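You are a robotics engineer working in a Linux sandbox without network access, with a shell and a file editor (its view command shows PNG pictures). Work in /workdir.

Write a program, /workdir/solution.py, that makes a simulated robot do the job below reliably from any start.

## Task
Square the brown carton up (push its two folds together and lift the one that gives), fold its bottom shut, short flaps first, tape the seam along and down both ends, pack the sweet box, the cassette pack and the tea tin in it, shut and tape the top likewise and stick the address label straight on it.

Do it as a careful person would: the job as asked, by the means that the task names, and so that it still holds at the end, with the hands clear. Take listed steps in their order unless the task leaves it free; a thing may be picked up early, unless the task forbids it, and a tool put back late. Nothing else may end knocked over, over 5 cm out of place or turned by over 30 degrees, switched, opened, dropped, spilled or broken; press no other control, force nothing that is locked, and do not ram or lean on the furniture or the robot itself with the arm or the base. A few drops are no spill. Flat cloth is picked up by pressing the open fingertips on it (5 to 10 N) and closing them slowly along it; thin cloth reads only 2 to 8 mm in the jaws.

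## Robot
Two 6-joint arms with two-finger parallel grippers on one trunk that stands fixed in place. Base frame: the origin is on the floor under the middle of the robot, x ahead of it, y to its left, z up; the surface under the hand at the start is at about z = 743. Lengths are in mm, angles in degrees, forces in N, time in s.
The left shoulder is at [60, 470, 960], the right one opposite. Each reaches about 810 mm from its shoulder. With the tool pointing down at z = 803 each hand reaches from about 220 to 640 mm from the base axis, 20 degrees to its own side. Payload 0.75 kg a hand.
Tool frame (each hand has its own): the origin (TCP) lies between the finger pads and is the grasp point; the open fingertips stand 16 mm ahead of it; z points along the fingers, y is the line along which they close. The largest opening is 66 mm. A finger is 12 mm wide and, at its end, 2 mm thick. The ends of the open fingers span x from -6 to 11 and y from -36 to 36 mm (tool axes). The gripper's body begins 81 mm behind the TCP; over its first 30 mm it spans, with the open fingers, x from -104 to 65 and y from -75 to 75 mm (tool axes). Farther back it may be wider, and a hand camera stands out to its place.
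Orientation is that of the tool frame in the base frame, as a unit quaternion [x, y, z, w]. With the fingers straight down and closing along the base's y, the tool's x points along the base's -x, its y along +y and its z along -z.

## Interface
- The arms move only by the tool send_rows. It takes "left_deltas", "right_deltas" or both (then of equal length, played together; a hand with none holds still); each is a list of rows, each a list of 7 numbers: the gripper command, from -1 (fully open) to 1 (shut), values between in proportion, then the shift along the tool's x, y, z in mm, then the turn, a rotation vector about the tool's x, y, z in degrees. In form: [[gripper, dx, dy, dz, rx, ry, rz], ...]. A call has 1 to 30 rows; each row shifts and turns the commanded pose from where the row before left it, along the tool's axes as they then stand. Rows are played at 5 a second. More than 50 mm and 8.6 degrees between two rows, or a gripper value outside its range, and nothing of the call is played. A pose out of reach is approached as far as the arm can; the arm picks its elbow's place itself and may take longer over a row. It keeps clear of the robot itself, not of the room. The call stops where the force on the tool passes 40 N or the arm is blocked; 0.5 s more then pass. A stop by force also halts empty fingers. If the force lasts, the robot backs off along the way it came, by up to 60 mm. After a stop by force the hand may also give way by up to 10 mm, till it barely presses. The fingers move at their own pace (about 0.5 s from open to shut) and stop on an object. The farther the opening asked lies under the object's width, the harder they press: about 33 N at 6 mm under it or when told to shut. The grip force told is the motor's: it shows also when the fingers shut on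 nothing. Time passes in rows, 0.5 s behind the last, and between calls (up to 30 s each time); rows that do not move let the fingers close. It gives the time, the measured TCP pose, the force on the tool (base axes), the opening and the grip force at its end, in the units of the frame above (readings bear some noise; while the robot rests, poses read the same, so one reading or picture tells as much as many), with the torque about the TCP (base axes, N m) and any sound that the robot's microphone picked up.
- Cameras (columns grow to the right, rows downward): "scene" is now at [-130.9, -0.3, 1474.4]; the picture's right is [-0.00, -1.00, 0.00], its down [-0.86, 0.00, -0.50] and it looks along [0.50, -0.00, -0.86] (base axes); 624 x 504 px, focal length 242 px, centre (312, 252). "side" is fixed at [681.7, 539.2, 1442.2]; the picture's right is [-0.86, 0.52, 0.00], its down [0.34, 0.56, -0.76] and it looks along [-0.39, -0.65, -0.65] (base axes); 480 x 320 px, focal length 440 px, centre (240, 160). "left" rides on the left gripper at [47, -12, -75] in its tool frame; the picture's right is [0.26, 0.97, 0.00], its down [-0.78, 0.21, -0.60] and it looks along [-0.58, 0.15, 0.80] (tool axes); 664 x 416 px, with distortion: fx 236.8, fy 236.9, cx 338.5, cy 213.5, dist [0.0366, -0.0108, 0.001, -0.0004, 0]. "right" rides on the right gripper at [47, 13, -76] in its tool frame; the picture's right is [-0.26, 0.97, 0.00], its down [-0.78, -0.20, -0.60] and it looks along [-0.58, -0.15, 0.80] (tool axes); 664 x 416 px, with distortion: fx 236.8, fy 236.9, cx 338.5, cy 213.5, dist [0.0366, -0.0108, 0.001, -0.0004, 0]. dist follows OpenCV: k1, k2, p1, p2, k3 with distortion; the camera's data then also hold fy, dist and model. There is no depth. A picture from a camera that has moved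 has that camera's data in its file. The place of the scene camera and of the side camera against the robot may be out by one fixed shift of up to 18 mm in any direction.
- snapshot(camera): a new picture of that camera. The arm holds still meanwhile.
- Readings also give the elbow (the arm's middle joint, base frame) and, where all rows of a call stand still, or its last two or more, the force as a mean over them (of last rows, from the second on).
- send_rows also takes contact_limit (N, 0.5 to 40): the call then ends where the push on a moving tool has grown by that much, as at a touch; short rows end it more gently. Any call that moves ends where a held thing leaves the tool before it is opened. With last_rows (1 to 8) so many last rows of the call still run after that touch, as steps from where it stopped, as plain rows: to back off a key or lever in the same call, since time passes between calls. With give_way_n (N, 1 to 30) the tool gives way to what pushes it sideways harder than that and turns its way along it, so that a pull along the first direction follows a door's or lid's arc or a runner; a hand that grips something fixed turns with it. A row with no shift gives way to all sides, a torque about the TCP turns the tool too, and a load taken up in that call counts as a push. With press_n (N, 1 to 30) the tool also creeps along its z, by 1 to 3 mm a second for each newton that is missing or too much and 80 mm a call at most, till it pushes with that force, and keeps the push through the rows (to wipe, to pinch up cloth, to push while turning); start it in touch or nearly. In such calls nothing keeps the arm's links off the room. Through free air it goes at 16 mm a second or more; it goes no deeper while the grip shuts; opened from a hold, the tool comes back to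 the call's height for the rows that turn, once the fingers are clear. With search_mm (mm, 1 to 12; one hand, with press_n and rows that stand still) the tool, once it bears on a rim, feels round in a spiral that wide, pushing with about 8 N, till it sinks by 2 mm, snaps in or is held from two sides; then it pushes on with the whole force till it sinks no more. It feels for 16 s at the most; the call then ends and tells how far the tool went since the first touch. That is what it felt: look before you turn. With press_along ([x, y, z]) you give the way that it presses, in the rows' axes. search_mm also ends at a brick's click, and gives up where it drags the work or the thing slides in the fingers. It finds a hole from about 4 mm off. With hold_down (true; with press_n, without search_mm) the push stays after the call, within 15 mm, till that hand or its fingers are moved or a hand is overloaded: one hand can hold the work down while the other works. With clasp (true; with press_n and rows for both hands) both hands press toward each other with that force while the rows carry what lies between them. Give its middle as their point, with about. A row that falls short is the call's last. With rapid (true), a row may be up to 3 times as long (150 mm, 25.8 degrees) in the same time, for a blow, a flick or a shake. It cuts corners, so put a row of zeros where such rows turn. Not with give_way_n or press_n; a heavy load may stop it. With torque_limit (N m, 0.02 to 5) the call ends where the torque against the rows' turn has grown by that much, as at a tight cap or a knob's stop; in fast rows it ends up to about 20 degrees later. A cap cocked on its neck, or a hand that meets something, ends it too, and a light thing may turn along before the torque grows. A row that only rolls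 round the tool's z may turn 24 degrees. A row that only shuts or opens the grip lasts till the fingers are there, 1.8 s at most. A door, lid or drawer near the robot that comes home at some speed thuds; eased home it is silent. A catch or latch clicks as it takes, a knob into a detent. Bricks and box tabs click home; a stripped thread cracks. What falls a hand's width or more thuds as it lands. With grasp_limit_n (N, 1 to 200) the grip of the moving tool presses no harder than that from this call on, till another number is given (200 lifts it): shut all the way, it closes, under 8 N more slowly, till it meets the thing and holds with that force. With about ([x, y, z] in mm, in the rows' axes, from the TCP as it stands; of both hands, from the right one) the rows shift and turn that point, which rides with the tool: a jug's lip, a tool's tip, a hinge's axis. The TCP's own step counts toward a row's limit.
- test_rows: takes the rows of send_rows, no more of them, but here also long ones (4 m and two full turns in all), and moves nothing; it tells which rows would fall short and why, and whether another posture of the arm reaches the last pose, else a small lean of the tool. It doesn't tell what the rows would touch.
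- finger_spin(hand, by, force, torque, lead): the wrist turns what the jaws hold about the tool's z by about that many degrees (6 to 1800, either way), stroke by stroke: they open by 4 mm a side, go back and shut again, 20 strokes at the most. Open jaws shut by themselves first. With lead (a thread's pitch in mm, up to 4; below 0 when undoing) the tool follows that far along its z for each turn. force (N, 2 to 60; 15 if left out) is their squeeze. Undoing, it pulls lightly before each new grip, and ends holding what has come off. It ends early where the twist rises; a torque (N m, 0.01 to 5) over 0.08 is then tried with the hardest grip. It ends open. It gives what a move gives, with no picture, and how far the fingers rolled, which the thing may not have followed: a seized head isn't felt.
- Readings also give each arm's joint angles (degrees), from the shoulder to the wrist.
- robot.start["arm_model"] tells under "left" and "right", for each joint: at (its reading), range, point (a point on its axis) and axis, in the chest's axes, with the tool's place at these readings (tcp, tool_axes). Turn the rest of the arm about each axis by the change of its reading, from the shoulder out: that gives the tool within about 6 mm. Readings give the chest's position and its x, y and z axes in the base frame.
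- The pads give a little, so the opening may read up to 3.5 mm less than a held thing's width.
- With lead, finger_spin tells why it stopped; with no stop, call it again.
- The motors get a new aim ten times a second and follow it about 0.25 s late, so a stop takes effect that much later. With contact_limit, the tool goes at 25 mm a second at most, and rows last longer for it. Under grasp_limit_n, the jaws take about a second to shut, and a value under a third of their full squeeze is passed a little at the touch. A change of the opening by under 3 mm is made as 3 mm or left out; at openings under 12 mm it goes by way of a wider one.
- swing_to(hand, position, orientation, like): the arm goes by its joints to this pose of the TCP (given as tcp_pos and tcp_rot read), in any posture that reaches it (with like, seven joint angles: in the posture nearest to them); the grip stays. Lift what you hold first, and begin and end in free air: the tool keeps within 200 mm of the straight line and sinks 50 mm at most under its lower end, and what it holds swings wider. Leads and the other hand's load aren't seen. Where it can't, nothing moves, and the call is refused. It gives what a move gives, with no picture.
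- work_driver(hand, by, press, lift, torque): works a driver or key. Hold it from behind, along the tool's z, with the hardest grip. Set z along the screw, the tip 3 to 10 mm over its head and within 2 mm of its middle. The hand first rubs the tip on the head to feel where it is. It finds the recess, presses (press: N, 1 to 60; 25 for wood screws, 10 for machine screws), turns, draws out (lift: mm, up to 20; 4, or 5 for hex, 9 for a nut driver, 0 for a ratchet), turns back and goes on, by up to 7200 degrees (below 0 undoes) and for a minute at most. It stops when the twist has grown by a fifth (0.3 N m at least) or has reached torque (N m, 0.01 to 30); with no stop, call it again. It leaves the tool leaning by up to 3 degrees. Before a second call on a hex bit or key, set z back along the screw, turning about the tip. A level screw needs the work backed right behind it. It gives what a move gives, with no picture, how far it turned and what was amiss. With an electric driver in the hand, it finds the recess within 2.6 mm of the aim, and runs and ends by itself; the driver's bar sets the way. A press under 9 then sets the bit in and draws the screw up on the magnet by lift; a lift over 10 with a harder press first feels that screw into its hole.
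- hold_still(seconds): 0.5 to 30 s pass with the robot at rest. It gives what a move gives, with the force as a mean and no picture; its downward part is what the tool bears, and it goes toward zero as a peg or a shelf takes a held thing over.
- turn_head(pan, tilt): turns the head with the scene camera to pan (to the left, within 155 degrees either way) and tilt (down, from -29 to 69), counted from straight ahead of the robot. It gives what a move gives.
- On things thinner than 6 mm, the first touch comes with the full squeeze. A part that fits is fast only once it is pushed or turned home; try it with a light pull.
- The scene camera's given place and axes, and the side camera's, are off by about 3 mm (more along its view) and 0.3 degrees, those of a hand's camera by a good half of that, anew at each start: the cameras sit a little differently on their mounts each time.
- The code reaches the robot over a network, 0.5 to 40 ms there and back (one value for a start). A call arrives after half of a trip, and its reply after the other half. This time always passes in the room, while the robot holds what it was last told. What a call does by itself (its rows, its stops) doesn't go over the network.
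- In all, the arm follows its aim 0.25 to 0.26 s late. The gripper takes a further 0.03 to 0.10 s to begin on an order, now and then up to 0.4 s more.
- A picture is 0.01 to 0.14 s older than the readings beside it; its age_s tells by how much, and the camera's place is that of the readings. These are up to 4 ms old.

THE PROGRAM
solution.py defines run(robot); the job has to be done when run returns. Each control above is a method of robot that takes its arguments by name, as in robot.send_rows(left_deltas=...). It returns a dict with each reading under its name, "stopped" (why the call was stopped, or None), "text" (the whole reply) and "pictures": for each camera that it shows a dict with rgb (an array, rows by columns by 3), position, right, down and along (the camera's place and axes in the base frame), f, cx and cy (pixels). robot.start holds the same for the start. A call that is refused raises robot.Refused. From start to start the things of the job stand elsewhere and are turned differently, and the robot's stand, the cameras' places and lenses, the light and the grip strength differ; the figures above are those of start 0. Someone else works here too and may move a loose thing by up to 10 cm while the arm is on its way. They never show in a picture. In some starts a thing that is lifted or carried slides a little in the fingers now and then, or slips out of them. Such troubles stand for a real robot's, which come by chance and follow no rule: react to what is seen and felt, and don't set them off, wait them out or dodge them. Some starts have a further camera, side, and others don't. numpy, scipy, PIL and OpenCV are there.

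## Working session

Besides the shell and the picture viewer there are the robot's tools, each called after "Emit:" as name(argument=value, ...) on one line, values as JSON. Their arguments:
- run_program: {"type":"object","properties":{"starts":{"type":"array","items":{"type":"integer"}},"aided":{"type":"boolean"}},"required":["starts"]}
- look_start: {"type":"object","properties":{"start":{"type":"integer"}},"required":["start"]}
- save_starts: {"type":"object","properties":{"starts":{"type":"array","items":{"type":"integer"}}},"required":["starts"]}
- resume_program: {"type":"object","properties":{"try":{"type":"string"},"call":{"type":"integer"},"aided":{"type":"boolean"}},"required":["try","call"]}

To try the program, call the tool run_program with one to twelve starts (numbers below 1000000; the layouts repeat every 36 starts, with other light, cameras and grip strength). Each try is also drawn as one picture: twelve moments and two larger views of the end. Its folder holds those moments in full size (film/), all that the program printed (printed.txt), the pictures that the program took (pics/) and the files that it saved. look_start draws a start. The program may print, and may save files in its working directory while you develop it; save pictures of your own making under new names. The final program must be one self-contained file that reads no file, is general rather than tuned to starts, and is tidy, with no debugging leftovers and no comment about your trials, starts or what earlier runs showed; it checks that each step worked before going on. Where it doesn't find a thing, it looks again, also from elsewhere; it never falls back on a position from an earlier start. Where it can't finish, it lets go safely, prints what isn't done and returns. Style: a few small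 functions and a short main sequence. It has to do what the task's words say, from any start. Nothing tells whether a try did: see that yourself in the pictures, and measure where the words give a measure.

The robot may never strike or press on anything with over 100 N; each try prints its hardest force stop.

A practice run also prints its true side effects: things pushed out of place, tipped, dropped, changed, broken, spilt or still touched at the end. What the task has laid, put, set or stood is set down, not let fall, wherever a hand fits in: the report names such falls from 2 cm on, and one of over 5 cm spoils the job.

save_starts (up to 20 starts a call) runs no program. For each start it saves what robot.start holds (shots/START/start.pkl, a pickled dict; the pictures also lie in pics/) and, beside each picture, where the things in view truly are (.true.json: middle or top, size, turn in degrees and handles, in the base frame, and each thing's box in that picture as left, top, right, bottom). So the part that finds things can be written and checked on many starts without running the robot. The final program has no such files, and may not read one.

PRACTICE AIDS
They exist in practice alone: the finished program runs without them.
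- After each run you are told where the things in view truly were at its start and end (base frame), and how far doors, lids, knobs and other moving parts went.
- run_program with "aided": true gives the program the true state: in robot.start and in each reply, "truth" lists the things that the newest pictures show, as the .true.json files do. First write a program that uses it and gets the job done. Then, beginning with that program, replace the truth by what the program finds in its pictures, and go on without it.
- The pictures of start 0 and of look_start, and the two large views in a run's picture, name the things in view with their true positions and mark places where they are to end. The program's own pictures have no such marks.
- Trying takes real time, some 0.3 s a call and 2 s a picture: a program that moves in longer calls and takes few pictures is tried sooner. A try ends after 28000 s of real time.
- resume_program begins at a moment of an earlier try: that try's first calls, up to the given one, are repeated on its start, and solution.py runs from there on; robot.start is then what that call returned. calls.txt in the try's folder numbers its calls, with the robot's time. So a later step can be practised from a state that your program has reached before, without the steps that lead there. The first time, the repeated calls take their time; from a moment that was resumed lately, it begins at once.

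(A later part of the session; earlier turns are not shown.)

```bash
cd /workdir && ls && wc -l src/*.py
```

```text
__pycache__
bak
dall
dev
last
mk
mk2
mk3
mkfinal
o2
old
outs
pall
pics
runs
shots
solution.py
src
start0
sur
v
   190 src/p1_math.py
   129 src/p2_shapes.py
   204 src/p3_vision.py
   274 src/p4_arms.py
   282 src/p5_cell.py
   317 src/p6_ways.py
   128 src/p7_plan.py
   373 src/p8_steps.py
    40 src/p9_main.py
  1937 total
```

```bash
cd /workdir && diff -r bak/src130 src; cat mkfinal; cat mk; cat dall
```

```text
diff -r bak/src130/p6_ways.py src/p6_ways.py
255,256c255,256
< # Where each of the goods is to stand in the carton (x, y, turn) and how far the hand leans that puts it there.
< PACKING = {"sweet box": (-25, 21, 8, 0), "cassette pack": (-30, -30, 8, 0), "tea tin": (72, -22, 0, 28)}
---
> # Where each of the goods is to stand in the carton (x, y, turn) and how the hand fits in with it (azimuth, lean).
> PACKING = {"sweet box": (-25, 21, 8, [(0, 0)]), "cassette pack": (-30, -30, 8, [(0, 0)]), "tea tin": (72, -22, 0, [(0, 28), (180, -36)])}
280,281c280
<     lean = PACKING[name][3]
<     return [goods_grip(name, 0, lean), goods_grip(name, 180, -1.3 * lean)]
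---
>     return [goods_grip(name, *hold) for hold in PACKING[name][3]]
#!/usr/bin/env python3
import glob
src='\n\n\n'.join(open(f).read().strip('\n') for f in sorted(glob.glob('/workdir/src/p*.py')))+'\n'
compile(src,'s','exec'); open('/workdir/solution.py','w').write(src); print(len(src.splitlines()),'lines')
#!/usr/bin/env python3
# mk [TRUTH=2 VERB=1 STOP=99 DOG=3600 CK=runs/x/ck5.pkl X=extra.py]
import sys,glob,base64,pickle,subprocess
o=dict(TRUTH=0,VERB=0,STOP=99,DOG=4000,CK='',MARK='',FILM='',MAXF=3,EVERY=1,X=''); o.update(a.split('=') for a in sys.argv[1:])
R=lambda f:open(f if f[0]=='/' else '/workdir/'+f).read()
src='\n\n'.join(open(f).read() for f in sorted(glob.glob('/workdir/src/p*.py')))
src+='\n'+R('dev/dog.py').replace('900',str(o['DOG']))+R('dev/shim.py')+R('dev/truth.py')+R('dev/harness.py')
src+=f"\nTRUTH,VERB,STOP={o['TRUTH']},{o['VERB']},{o['STOP']}\nMARK,FILM,MAXF=[{o['MARK']}],[{o['FILM']}],{o['MAXF']}\nEVERY={o['EVERY']}\nCK=None\n"
if o['CK']:
    b=open(o['CK'],'rb').read(); src+=f"CK=pickle.loads(base64.b64decode({base64.b64encode(b)}))\n"; print('resume at call',pickle.loads(b)['n'])
if o['X']: src+=R(o['X'])
open('/workdir/solution.py','w').write(src); compile(src,'s','exec'); subprocess.run('date')
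#!/bin/bash
export OMP_NUM_THREADS=1; cd /workdir; (timeout 560 python3 dev/dry2.py $(seq 0 9) $(seq 11 17) > /tmp/a.txt 2>&1 &  timeout 560 python3 dev/dry2.py $(seq 18 35) > /tmp/b.txt 2>&1; wait); cat /tmp/a.txt /tmp/b.txt | tr -d "'" | cut -c1-190
```

```bash
cd /workdir && FRESH=1 ./dall; OMP_NUM_THREADS=1 FRESH=1 timeout 200 python3 dev/dry2.py 2011 | cut -c1-300
```

```text
0 ok (5) lab(0 -25 0) 7
1 ok (7) lab(0 -50 0) 12
2 ok (7) 6
3 ok (3) lab(0 -50 0) 8
4 ok (4) lab(0 -50 0) 7
5 ok (6) 6
6 ok (4) 6
7 ok (7) 6
8 ok (5) lab(0 -25 0) 9
9 ok (3)F 13
11 ok (4) 6
12 ok (6) shelve/r:-1 lab(0 -50 0) 8
13 ok (6) 5
14 ok (4) 5
15 ok (5) lab(0 -25 0) 8
16 ok (6) lab(0 -25 0) 6
17 ok (6) 5
18 ok (4) 7
19 ok (7) 6
20 ok (6) 5
21 ok (-1)F 21
22 ok (3) lab(0 -50 0) 7
23 ok (6) shelve/r:-3 6
24 ok (6) 5
25 ok (2) 8
26 ok (7) lab(0 -25 0) 7
27 ok (7) lab(0 -50 0) 10
28 ok (7) 6
29 ok (5) 5
30 ok (7) 5
31 ok (7) lab(0 -25 0) 7
32 ok (7) 5
33 ok (7) 6
34 ok (6) lab(0 -25 0) 7
35 ok (6) 6
2011 ok (-4) drag/l:-0 square/r:-0 36
```

```bash
cd /workdir && cat src/p1_math.py src/p2_shapes.py
```

```text
"""Make up a flat carton, pack it, tape it and label it with a two-armed robot (mm, degrees, N)."""
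import contextlib
import functools
import itertools
import re
from collections import namedtuple

import cv2
import numpy as np
from scipy.spatial.transform import Rotation

# ---------------------------------------------------------------- geometry

X, Y, UP = np.eye(3)
ZERO = np.zeros(3)
CORNERS = np.array(list(itertools.product((-1.0, 1.0), repeat=3)))


class Failed(Exception):
    """A step did not work."""


class Refused(Failed):
    """The robot did not take a call."""


class Flawed(Failed):
    """A step is not done well, but the job can go on."""


class Lost(Failed):
    """A thing is not where it should be."""

    def __init__(self, name):
        super().__init__(f"the {name} is not where it should be")
        self.name = name


def first(entry):
    return entry[0]


def best_of(entries, enough=10, patience=2):
    """The entry with the best rating. The longer the search lasts, the lower a rating is enough to end it."""
    best = None
    for i, entry in enumerate(entries):
        best = max(best or entry, entry, key=first)
        if best[0] > max(enough - i / patience, enough / 2):
            break
    return best


def norm(v):
    return np.sqrt(np.einsum("...i,...i", v, v))


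def unit(v):
    return np.asarray(v, float) / norm(v)


def sin(angle):
    return np.sin(np.radians(angle))


def cos(angle):
    return np.cos(np.radians(angle))


def acos(value):
    return np.degrees(np.arccos(np.clip(value, -1, 1)))


def heading(v):
    return np.degrees(np.arctan2(v[1], v[0]))


def wrap(angle, period=360):
    return (angle + period / 2) % period - period / 2


def rot(vector):
    """The rotation matrix of a rotation vector, or those of a list of them."""
    vector = np.radians(np.asarray(vector, float))
    return cv2.Rodrigues(vector)[0] if vector.ndim == 1 else Rotation.from_rotvec(vector).as_matrix()


def rotvec(R):
    return np.degrees(Rotation.from_matrix(R[:3, :3]).as_rotvec())


def pose(p=ZERO, R=np.eye(3)):
    T = np.zeros(max(np.shape(p)[:-1], R.shape[:-2]) + (4, 4))
    T[..., :3, :3], T[..., :3, 3], T[..., 3, 3] = R, p, 1
    return T


def turn(vector, about=ZERO):
    """The turn by a rotation vector about a point."""
    R = rot(vector)
    return pose(about - R @ about, R)


def inv(T):
    return np.linalg.inv(T)


def apply(T, points):
    points = np.asarray(points, float)
    return points @ T[..., :3, :3].swapaxes(-1, -2) + (T[..., :3, 3] if points.ndim == 1 else T[..., None, :3, 3])


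def axes(z, x):
    """The orientation with this z axis whose x axis is nearest to the given one."""
    z = unit(z)
    y = unit(np.cross(z, x))
    return np.column_stack([np.cross(y, z), y, z])


def between(A, B, shares):
    return pose(A[:3, 3] + np.outer(shares, (B - A)[:3, 3]), A[:3, :3] @ rot(np.outer(shares, rotvec(inv(A) @ B))))


def steps(A, B, length, angle):
    """How many steps of this length and angle lead from one pose to the other."""
    turned = acos((np.sum(A[:3, :3] * B[:3, :3]) - 1) / 2)
    return int(max(norm((A - B)[:3, 3]) / length, turned / angle)) + 1


def shares(count):
    return np.arange(1, count + 1) / count


# ---------------------------------------------------------------- the arms' build

SIDE = {"left": 1, "right": -1}
OTHER = {"left": "right", "right": "left"}
SHOULDER = {hand: np.array([60, 470.0 * side, 960]) for hand, side in SIDE.items()}
UPPER_ARM, FOREARM, HAND, ELBOW_BEND = 305.94, 300.0, 199.8, 11.31
TOOL_AXES = axes(X, -UP)
LOWEST, HIGHEST = np.array([[-100, -95, 28, -166, -99, -166], [120, 65, 168, 166, 120, 166]])


def links(hand, q):
    """The poses of the upper arm, the forearm, the wrist and the tool, for a posture or a list of them."""
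    q = (np.asarray(q) * [-SIDE[hand], 1, 1, -SIDE[hand], 1, -SIDE[hand]]).T[..., None]
    waist = rot(UP * q[0])
    upper = pose(SHOULDER[hand], waist @ rot(Y * (q[1] + ELBOW_BEND - 90)))
    fore = pose(apply(upper, X * UPPER_ARM), waist @ rot(Y * (q[1] + q[2] - 90)) @ rot(X * q[3]))
    wrist = fore @ pose(X * FOREARM, rot(Y * q[4]))
    return upper, fore, wrist, wrist @ pose(X * HAND, rot(X * q[5]) @ TOOL_AXES)


def forward(hand, q):
    return links(hand, q)[3]


def inverse(hand, poses, bend=1):
    """The postures along a list of poses, with the wrist bent down (1) or up (-1)."""
    wrist = poses[:, :3, 3] - HAND * poses[:, :3, 2] - SHOULDER[hand]
    d, waist = np.minimum(norm(wrist), UPPER_ARM + FOREARM), heading(wrist.T)
    lift = acos(wrist[:, 2] / norm(wrist)) - acos((UPPER_ARM**2 + d * d - FOREARM**2) / (2 * UPPER_ARM * d))
    elbow = 180 - acos((UPPER_ARM**2 + FOREARM**2 - d * d) / (2 * UPPER_ARM * FOREARM))
    fore = rot(np.outer(waist, UP)) @ rot(np.outer(lift + elbow - 90, Y))
    M = np.moveaxis(fore.swapaxes(1, 2) @ poses[:, :3, :3] @ TOOL_AXES.T, 0, 2)
    roll, spin = (np.unwrap(heading(bend * np.array(v)), period=360) for v in ((-M[2, 0], M[1, 0]), (M[0, 2], M[0, 1])))
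    short = (norm(wrist) - d) / 2
    q = [waist, lift - ELBOW_BEND, elbow + ELBOW_BEND - short, roll, bend * acos(M[0, 0]), spin]
    return np.column_stack(q) * [-SIDE[hand], 1, 1, -SIDE[hand], 1, -SIDE[hand]]


def shifted(hand, start, shift):
    """The posture that shifts the tool. It turns a little where the joints would have to go far to keep it from turning."""
    q, goal = np.array(start, float), pose(shift) @ forward(hand, start)
    for _ in range(6):
        T = forward(hand, q + np.eye(7, 6, -1))
        now, *nudged = np.hstack([T[:, :3, 3] - goal[:3, 3], 80 * (T - goal)[:, :3, :3].reshape(7, 9)])
        J = np.array(nudged) - now
        q = np.clip(q - np.linalg.solve(J @ J.T + 0.2 * np.eye(6), J @ now + 0.2 * (q - start)), LOWEST, HIGHEST)
    return q


def joint_torques(hand, q, force, point):
    """The torques (N m) with which a point of the tool pushes with this force."""
    upper, fore, wrist, tool = links(hand, q)
    mirror = -SIDE[hand]
    ways = [mirror * UP, upper[:3, 1], upper[:3, 1], mirror * fore[:3, 0], wrist[:3, 1], mirror * wrist[:3, 0]]
    levers = apply(tool, point) - np.array([upper, upper, fore, wrist, wrist, wrist])[:, :3, 3]
    return np.cross(ways, levers) @ force / 1000


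# ---------------------------------------------------------------- shapes

# A block's pose, its half sizes, the lines that show on it, and its colour where that helps to find it.
Part = namedtuple("Part", "T half edges colour")
EDGE_ENDS = [(i, j) for i in range(8) for j in range(i) if bin(i ^ j).count("1") == 1]
PURPLE, BLUE, GREEN, RED = (97, 51, 77), (47, 76, 120), (64, 95, 52), (165, 56, 44)
BROWN, BLACK, WHITE = (158, 118, 75), (56, 54, 52), (203, 189, 172)


def block(T, low, high, colour=None):
    low, high = np.array(low, float), np.array(high, float)
    half = np.abs(high - low) / 2
    return Part(T @ pose((low + high) / 2), half, (CORNERS * half)[EDGE_ENDS], colour)


def drum(T, centre, radius, low, high, colour=None, rims=(1,)):
    angles, half = np.linspace(0, 360, 17 if radius > 20 else 11), (high - low) / 2
    ring = np.column_stack([cos(angles), sin(angles), 0 * angles]) * radius / cos(0.42 * angles[1])
    edges = np.concatenate([np.stack([ring[:-1], ring[1:]], 1) + UP * rim * half for rim in rims])
    return Part(T @ pose([*centre, low + half]), np.array([0.8 * radius, 0.8 * radius, half]), edges, colour)


def balls(radius, *points):
    return np.array([[*point, radius] for point in points], float)


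GRIPPER = [((-38, -75, -111), (38, 75, -72)), ((-104, -28, -125), (-38, 28, -75)), ((38, -28, -105), (65, 28, -68))]
LINK_BALLS = [balls(55, (200, 0, 20), (300, 0, 20)), balls(42, *np.outer(range(60, 301, 60), X)),
              balls(38, X * 40, X * 70),
              np.vstack([balls(21, *itertools.product((-19, 19), (-56, -19, 19, 56), [-91])),
                         balls(28, (-80, 0, -100), (-55, 0, -100)), balls(18, (48, 0, -86)),
                         *[balls(0, *itertools.product(*zip(*box))) for box in GRIPPER]])]
BODY_BALLS = sum(map(len, LINK_BALLS))
PLATE_TOP = 833
PLATE = block(pose(), (-310, -605, 770), (176, 605, PLATE_TOP))
TRUNK = [PLATE, block(pose(), (-250, -45, 830), (-160, 45, 1400)), block(pose(), (-250, -70, 1380), (-80, 70, 1550)),
         *[block(pose(place), (-70, -70, -130), (70, 70, 20)) for place in SHOULDER.values()]]
FINGER_EDGES = np.array([[(8.9, 35.7, 13), (14.6, 47.5, -15)], [(-0.8, 32.5, 13), (-19.5, 37.6, -40)]])     # as a hand's camera sees them


def finger_points(width, side):
    """The corners of a finger in the tool frame."""
    sections = [(16, -6, 7, 2.5), (-38, -12, 22, 25), (-66, -14, 22, 26)]
    return np.array([[x, side * (width / 2 + y), z] for z, a, b, t in sections for x in (a, b) for y in (0, t)])


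def arm_balls(hand, q, width, held):
    """The middles and radii of balls that fill an arm and what it holds, for a list of postures."""
    fingers = [balls(r, (2, side * (width / 2 + y), z)) for side in (1, -1)
               for y, z, r in ((1, 12, 4), (6, -10, 9), (12, -35, 15), (13, -58, 17))]
    sets = [*LINK_BALLS[:3], np.vstack([LINK_BALLS[3], *fingers, held])]
    return np.concatenate([apply(T, s[:, :3]) for T, s in zip(links(hand, q), sets)], 1), np.vstack(sets)[:, 3]


def arm_parts(hand, q):
    upper, fore, wrist, tool = links(hand, q)
    return [block(upper, (-30, -45, -40), (335, 45, 85)), block(fore, (-30, -42, -42), (325, 42, 42)),
            block(wrist, (0, -35, -35), (90, 35, 35)), *[block(tool, *box) for box in GRIPPER]]


def distance(points, parts):
    """How far each point is from the nearest of the parts; below 0 inside of one."""
    flat = points.reshape(-1, 3).T.copy()
    nearest = np.full(flat.shape[1], 999.0)
    for part in parts:
        out = np.abs(part.T[:3, :3].T @ (flat - part.T[:3, 3:])) - part.half[:, None]
        nearest = np.minimum(nearest, norm(np.maximum(out, 0).T) + np.minimum(out.max(0), 0))
    return nearest.reshape(points.shape[:-1])


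CARD = 3.5                          # the carton's board
LENGTH, WIDTH, FLAP = 220, 150, 75.5
END, FLANK, LID = LENGTH / 2 + CARD, WIDTH / 2 + CARD, 54.7     # from its middle to its outer faces
LONG, SHORT = [0, 2], [1, 3]        # the flaps, counted round the carton
NEAR, FAR = LONG
STAND = 53.5 + FLAP                 # and to the ends of its unfolded flaps


def carton_walls(T, square):
    """Each wall's frame (x along it, y into the carton, z to the upper flaps), half length and half height."""
    corner = T @ pose((-LENGTH / 2 - WIDTH / 2 * cos(square), -WIDTH / 2 * sin(square), 0))
    for length, height, bend in [(LENGTH, 53, square), (WIDTH, 49, 180 - square)] * 2:
        yield corner @ pose((length / 2, -CARD / 2, 0)), length / 2, height
        corner = corner @ pose(X * length, rot(UP * bend))


def carton_flap(wall, length, height, angle, way=1):
    hinge, half = wall @ pose(UP * way * height, rot(-X * way * angle)), length - (1 if length > WIDTH / 2 else 4)
    return block(hinge, (-half, -CARD / 2, 0), (half, CARD / 2, way * FLAP), BROWN)


def carton_parts(T, square, upper, lower):
    """The walls and flaps. upper and lower are the angles of the flaps at either end, or None where that end is taped."""
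    ends = {1: upper, -1: lower}
    parts = [block(T, (-END + 3, -FLANK, way * 47), (END - 3, FLANK, way * LID), BROWN) for way in ends if ends[way] is None]
    parts = [part._replace(edges=part.edges[part.edges[..., 2].min(1) > 0]) for part in parts]
    for i, (wall, length, height) in enumerate(carton_walls(T, square)):
        parts.append(block(wall, (-length, -CARD / 2, -height), (length, CARD / 2, height), BROWN))
        parts += [carton_flap(wall, length, height, ends[way][i], way) for way in ends if ends[way] is not None]
    return parts


GOODS = {"sweet box": (150, 44, 36), "cassette pack": (110, 36, 70), "tea tin": (54, 54, 70)}
ROLLER = np.array([141.0, -51, 29])      # on the tape gun
GUN_BALLS = np.vstack([balls(32, (60, 10, 29), (8, 10, 29), (34, 36, 29), (34, -16, 29)), balls(18, (-140, -17, 29)),
                       balls(29, (128, -40, 29), (90, -30, 29))])
HINGE = np.array([LENGTH + CARD, WIDTH + CARD]) / 2      # how far the short and the long flaps' hinges are from the middle
# How things may come to lie after a fall, by how far they are rolled about their length and pitched.
TOPPLED = {name: {(90, 0): pose((0, GOODS[name][2] / 2, GOODS[name][1] / 2), rot(X * 90))} for name in ("cassette pack", "tea tin")}
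TOPPLED["tape gun"] = {(roll, pitch): pose(UP * height, rot(Y * pitch) @ rot(X * roll)) @ pose(UP * -28)
                       for roll, pitch, height in ((90, -7, 45.5), (180, 2, 27), (-90, -22, 49), (-90, 49, 86))}


def gun_parts(T, fallen):
    """The handle, the roll and the roller, with the roll's hub or, after a fall, the side plate."""
    rims = (1, -1) if fallen else (1,)
    side = block(T @ turn(UP * -5), (-41, -37, 0), (70, 21, 2)) if fallen else drum(T, (35, 8.5), 38.5, 52, 52.5, RED)
    return [block(T, (-153, -27.3, 14), (-25.5, -8, 42), RED), side, drum(T, (35, 8.5), 54, 3, 52.5, rims=rims), drum(T, ROLLER[:2], 12, 3, 53, rims=rims)]


OFFERED = pose((0, -38.4, 75))      # the label on its feeder
SHAPES = {
    "sweet box": lambda T: [block(T, (-75, -22, 0), (75, 22, 36), PURPLE)],
    "cassette pack": lambda T: [block(T, (-55, -18, 0), (55, 18, 70), BLUE)],
    "tea tin": lambda T: [drum(T, (0, 0), 27, 0, 70, GREEN, (1, -1))],
    "label": lambda T: [block(T, (-30, -45, 0.2), (30, 45, 0.3), WHITE)],
    "feeder": lambda T: [block(T, (-59.3, -49.5, 0), (59.3, 58, 73.3), BLACK), *SHAPES["label"](T @ OFFERED)],
    "leaflet": lambda T: [block(T @ pose(Y * -92, rot(X * 61.3)), (-211, 0, -0.5), (211, 302, 0), WHITE)],
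}
```

```bash
cd /workdir && cat src/p3_vision.py
```

```text
# ---------------------------------------------------------------- matching shapes to pictures


class View:
    """A picture, with the arms' readings at that moment."""

    def __init__(self, camera, picture, joints, widths):
        self.camera, self.picture, self.joints, self.widths = camera, picture, joints, widths
        self.rgb = np.ascontiguousarray(picture["rgb"], np.uint8)
        self.told = pose(picture["position"], axes(picture["along"], picture["right"]))
        self.mask = None

    def place(self, state):
        """Where the camera truly is."""
        error = state[self.camera + " camera"]
        if self.camera == "scene":
            return pose(self.told[:3, 3] + error[:3], rot(error[3:]) @ self.told[:3, :3])
        hand, q = self.camera, self.joints[self.camera]
        return forward(hand, q + state[hand]) @ inv(forward(hand, q)) @ self.told @ pose(error[:3], rot(error[3:]))

    def pixels(self, points):
        """The pixels of points given in the camera's axes."""
        c, z = self.picture, np.maximum(points[..., 2], 1.0)
        x, y = points[..., 0] / z, points[..., 1] / z
        if c.get("dist") is not None:
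            r = np.minimum(x * x + y * y, 3.0)
            bulge = 1 + c["dist"][0] * r + c["dist"][1] * r * r
            x, y = x * bulge + c["dist"][3] * r, y * bulge + c["dist"][2] * r
        return np.clip(np.stack([c["cx"] + c["f"] * x, c["cy"] + c.get("fy", c["f"]) * y], -1) - 0.5, -9000, 9000)

    def project(self, state, points):
        return self.pixels(apply(inv(self.place(state)), points))

    @functools.lru_cache(36)
    def blurred(self, sigma):
        return cv2.GaussianBlur(np.sqrt(self.rgb.astype(np.float32) + 10) / 6, (0, 0), sigma)

    def clear(self, state):
        """The mask of the pixels that no arm hides."""
        if self.mask is not None:
            return self.mask
        mask = np.zeros(self.rgb.shape[:2], np.uint8)
        mask[2:-2, 2:-2] = 1
        for hand in SIDE:
            q = self.joints[hand] + state[hand]
            hulls = [apply(forward(hand, q), finger_points(self.widths[hand], side)) for side in (1, -1)]
            if hand != self.camera:
                hulls += [apply(part.T, CORNERS * part.half) for part in arm_parts(hand, q)]
            for hull in hulls:
                hull = apply(inv(self.place(state)), hull)
                if hull[:, 2].min() > 5:
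                    cv2.fillConvexPoly(mask, cv2.convexHull(self.pixels(hull).astype(np.int32)), 0)
        self.mask = cv2.erode(mask, np.ones((3, 3) if self.camera == "scene" else (15, 15), np.uint8))
        return self.mask


def sample(image, uv):
    flat = uv.reshape(-1, 2).astype(np.float32)
    grid = np.resize(flat, (len(flat) // 1000 + 1, 1000, 2))
    values = cv2.remap(image, grid, None, cv2.INTER_LINEAR, borderMode=cv2.BORDER_REPLICATE)
    return values.reshape(-1, *image.shape[2:])[:len(flat)].reshape(uv.shape[:-1] + image.shape[2:])


def hidden(eye, points, parts):
    """Which of the points lie behind one of the parts."""
    rays = np.ascontiguousarray((points.reshape(-1, 3) - eye).T, np.float32)
    result, lengths = np.zeros(rays.shape[1], bool), norm(rays.T)
    for part in (part for part in parts if part.half.min() > 0.3):
        way, R, half = (np.float32(v) for v in (part.T[:3, 3] - eye, part.T[:3, :3].T, part.half - 0.3))
        near = np.flatnonzero(way @ rays > lengths * np.sqrt(way @ way - half @ half)) if norm(way) > norm(half) + 1 else slice(None)
        slope = 1 / (R @ rays[:, near] + 1e-9)
        middle, reach = (R @ way)[:, None] * slope, half[:, None] * np.abs(slope)
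        enter, leave = (middle - reach).max(0), (middle + reach).min(0)
        result[near] |= (enter < leave) & (enter > 0) & (enter < 1)
    return result.reshape(points.shape[:-1])


def seen_strokes(view, state, parts, others=(), pixels=10, masked=True):
    """Short pieces of the parts' edges that are in sight: the part of each, and its ends on that part."""
    eye, edges = view.place(state)[:3, 3], np.concatenate([part.edges / part.half for part in parts])
    owners = np.repeat(range(len(parts)), [len(part.edges) for part in parts])
    world = stroke_ends(parts, owners, edges)
    away, length = norm(world.mean(1) - eye), norm(world[:, 1] - world[:, 0])
    size = np.maximum(np.minimum(12, away / 15), pixels * away / view.picture["f"])
    counts = np.maximum(np.round(length / size), 1).astype(int) * (length > 6)
    edge = np.repeat(range(len(edges)), counts)
    cuts = np.add.outer(np.arange(len(edge)) - (np.cumsum(counts) - counts)[edge], (0, 1)) / counts[edge, None]
    owners, ends = owners[edge], edges[edge, :1] + cuts[..., None] * np.diff(edges, axis=1)[edge]
    world = stroke_ends(parts, owners, ends)
    local = apply(inv(view.place(state)), world)
    uv = view.pixels(local)
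    keep = (local[..., 2].min(1) > 15) & (norm(uv[:, 1] - uv[:, 0]) > 2) & ~hidden(eye, world.mean(1), [*parts, *others])
    if masked:
        keep &= sample(view.clear(state), uv).all(1)
    return owners[keep], ends[keep]


def stroke_ends(parts, owners, ends):
    T = np.array([part.T * (*part.half, 1) for part in parts])[owners]
    return np.einsum("nij,nkj->nki", T[:, :3, :3], ends) + T[:, None, :3, 3]


def across(uv, count=5):
    """Points along strokes given by their ends, and the strokes' normals."""
    way = uv[..., 1, :] - uv[..., 0, :]
    points = uv[..., 0, :] + np.multiply.outer(np.linspace(0.1, 0.9, count), way)
    return points, way[..., ::-1] * (1, -1) / (norm(way)[..., None] + 1e-6)


def edge_score(view, uv, sigma):
    """For each stroke, how clearly (0 to 1) the picture has an edge along it."""
    points, normal = across(uv, 3)
    reach, image = normal * (0.5 + sigma), view.blurred(sigma)
    steps = sample(image, points + reach) - sample(image, points - reach)
    mean = steps.mean(0)
    strength = np.maximum(norm(mean) - 0.8 * norm(steps - mean).mean(0), 0)
    return strength / (strength + 0.08)


def likeness(view, uv, colour):
    """How like the colour (0 to 1) these pixels are, in any light."""
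    seen, colour = (6 * sample(view.blurred(0.7), uv)) ** 2, np.add(colour, 10)
    light = norm(seen) / norm(colour)
    return np.exp(-(acos(seen @ unit(colour) / norm(seen)) / 9) ** 2 - np.log(light) ** 2 / 0.6)


def find_edges(view, uv, reach):
    """For each stroke the nearest clear edge: a point on it, its normal and a weight."""
    points, normal = across(uv, 7)
    offsets = np.arange(-reach - 1.5, reach + 1.6, 0.5)
    profile = sample(view.blurred(0.7), points[:, :, None] + offsets[:, None] * normal[:, None]).mean(0)
    slope, offsets = norm(profile[:, 2:] ** 2 - profile[:, :-2] ** 2), offsets[2:-2]
    slope /= 2 * profile.mean((1, 2))[:, None]
    before, peak, after = slope[:, :-2], slope[:, 1:-1], slope[:, 2:]
    merit = ((peak >= before) & (peak > after)) * peak / (peak + 0.06) * np.exp(-0.7 * (offsets / reach) ** 2)
    pick = np.arange(len(uv)), merit.argmax(1)
    fine = 0.25 * (after[pick] - before[pick]) / (np.abs(2 * peak[pick] - before[pick] - after[pick]) + 1e-6)
    weight = np.clip((peak[pick] - 0.015) / 0.04, 0, 1) * (merit[pick] > 0)
    return uv.mean(1) + normal * (offsets[pick[1]] + np.clip(fine, -1, 1))[:, None], normal, weight


def fit_edges(views, state, shape, priors, others=(), reaches=(4, 3, 2, 1.5)):
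    """Adjust the entries of state named in priors (mean, spread) till shape() lies on the pictures' edges.

    Gives, for each view, the share of the strokes that met an edge."""
    slots = [(name, i) for name, (_, spread) in priors.items() for i in np.flatnonzero(spread)]
    mean, spread = (np.array([priors[name][k][i] for name, i in slots], float) for k in (0, 1))
    for reach in reaches:
        parts = shape()
        strokes = [seen_strokes(view, state, parts, others) for view in views]
        found = [find_edges(view, view.project(state, stroke_ends(parts, *s)), reach)
                 for view, s in zip(views, strokes)]

        def misses():
            now = shape()
            return np.concatenate([((view.project(state, stroke_ends(now, *s)).mean(1) - f[0]) * f[1]).sum(1)
                                   for view, s, f in zip(views, strokes, found)])

        miss, weight, columns = misses(), np.concatenate([f[2] for f in found]), []
        for name, i in slots:
            state[name][i] += 0.02
            columns.append((misses() - miss) / 0.02)
            state[name][i] -= 0.02
        J, step = np.array(columns).T, np.zeros(len(slots))
        pull = (np.array([state[name][i] for name, i in slots]) - mean) / spread**2
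        for scale in np.geomspace(reach, 0.25 * reach, 6):
            w = weight / (1 + ((miss + J @ step) / scale) ** 2) ** 2
            step = -np.linalg.solve(J.T @ (J * w[:, None]) + np.diag(spread**-2.0), J.T @ (w * miss) + pull)
        for (name, i), change in zip(slots, step):
            state[name][i] += change
    met = np.split(weight * (np.abs(miss + J @ step) < 1), np.cumsum([len(f[2]) for f in found])[:-1])
    return np.array([m.sum() / (len(m) + 3) for m in met])


def match(view, state, parts, others, shifts, blur):
    """How well (0 to 1) the parts match the picture by edges and colour when they are moved by each of the shifts."""
    def mean_in_sight(values, points):
        seen = ~hidden(view.place(state)[:3, 3], points, others) * sample(view.clear(state), view.project(state, points))
        return (values * seen).sum(1) / (seen.sum(1) + 0.1 * seen.shape[1] + 0.1)

    inside = 0.75 * CORNERS if len(parts) > 1 else np.vstack([CORNERS * (share, 0.75, 0.75) for share in (0.2, 0.5, 0.75, 0.9)])
    spots = [(apply(part.T, inside * part.half) + shifts[:, None], part.colour) for part in parts if part.colour]
    colours = mean_in_sight(np.hstack([likeness(view, view.project(state, points), colour) for points, colour in spots]),
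                            np.hstack([points for points, _ in spots]))
    likely, edges = colours >= 0.75 * colours.max(), np.zeros(len(shifts))
    ends = stroke_ends(parts, *seen_strokes(view, state, parts, (), 9 * blur, masked=False))
    if len(ends):
        ends = ends[::len(ends) // 120 + 1] + shifts[likely, None, None]
        edges[likely] = mean_in_sight(edge_score(view, view.project(state, ends), blur), ends.mean(2))
    return edges * np.sqrt(colours)


def search(score, start, spread, count=300, rounds=6):
    """The best of clouds of trial values that close in on the highest score."""
    random = np.random.default_rng(0)
    mean, cover, best = np.array(start, float), np.diag(np.square(spread, dtype=float)), np.array(start, float)
    for _ in range(rounds):
        trials = np.vstack([best, random.multivariate_normal(mean, cover, count)])
        elite = trials[np.argsort(-score(trials))[:max(8, count // 15)]]
        cover = 0.5 * (elite - mean).T @ (elite - mean) / len(elite) + 0.5 * np.atleast_2d(np.cov(elite.T))
        best, mean = elite[0], elite.mean(0)
    return best
```

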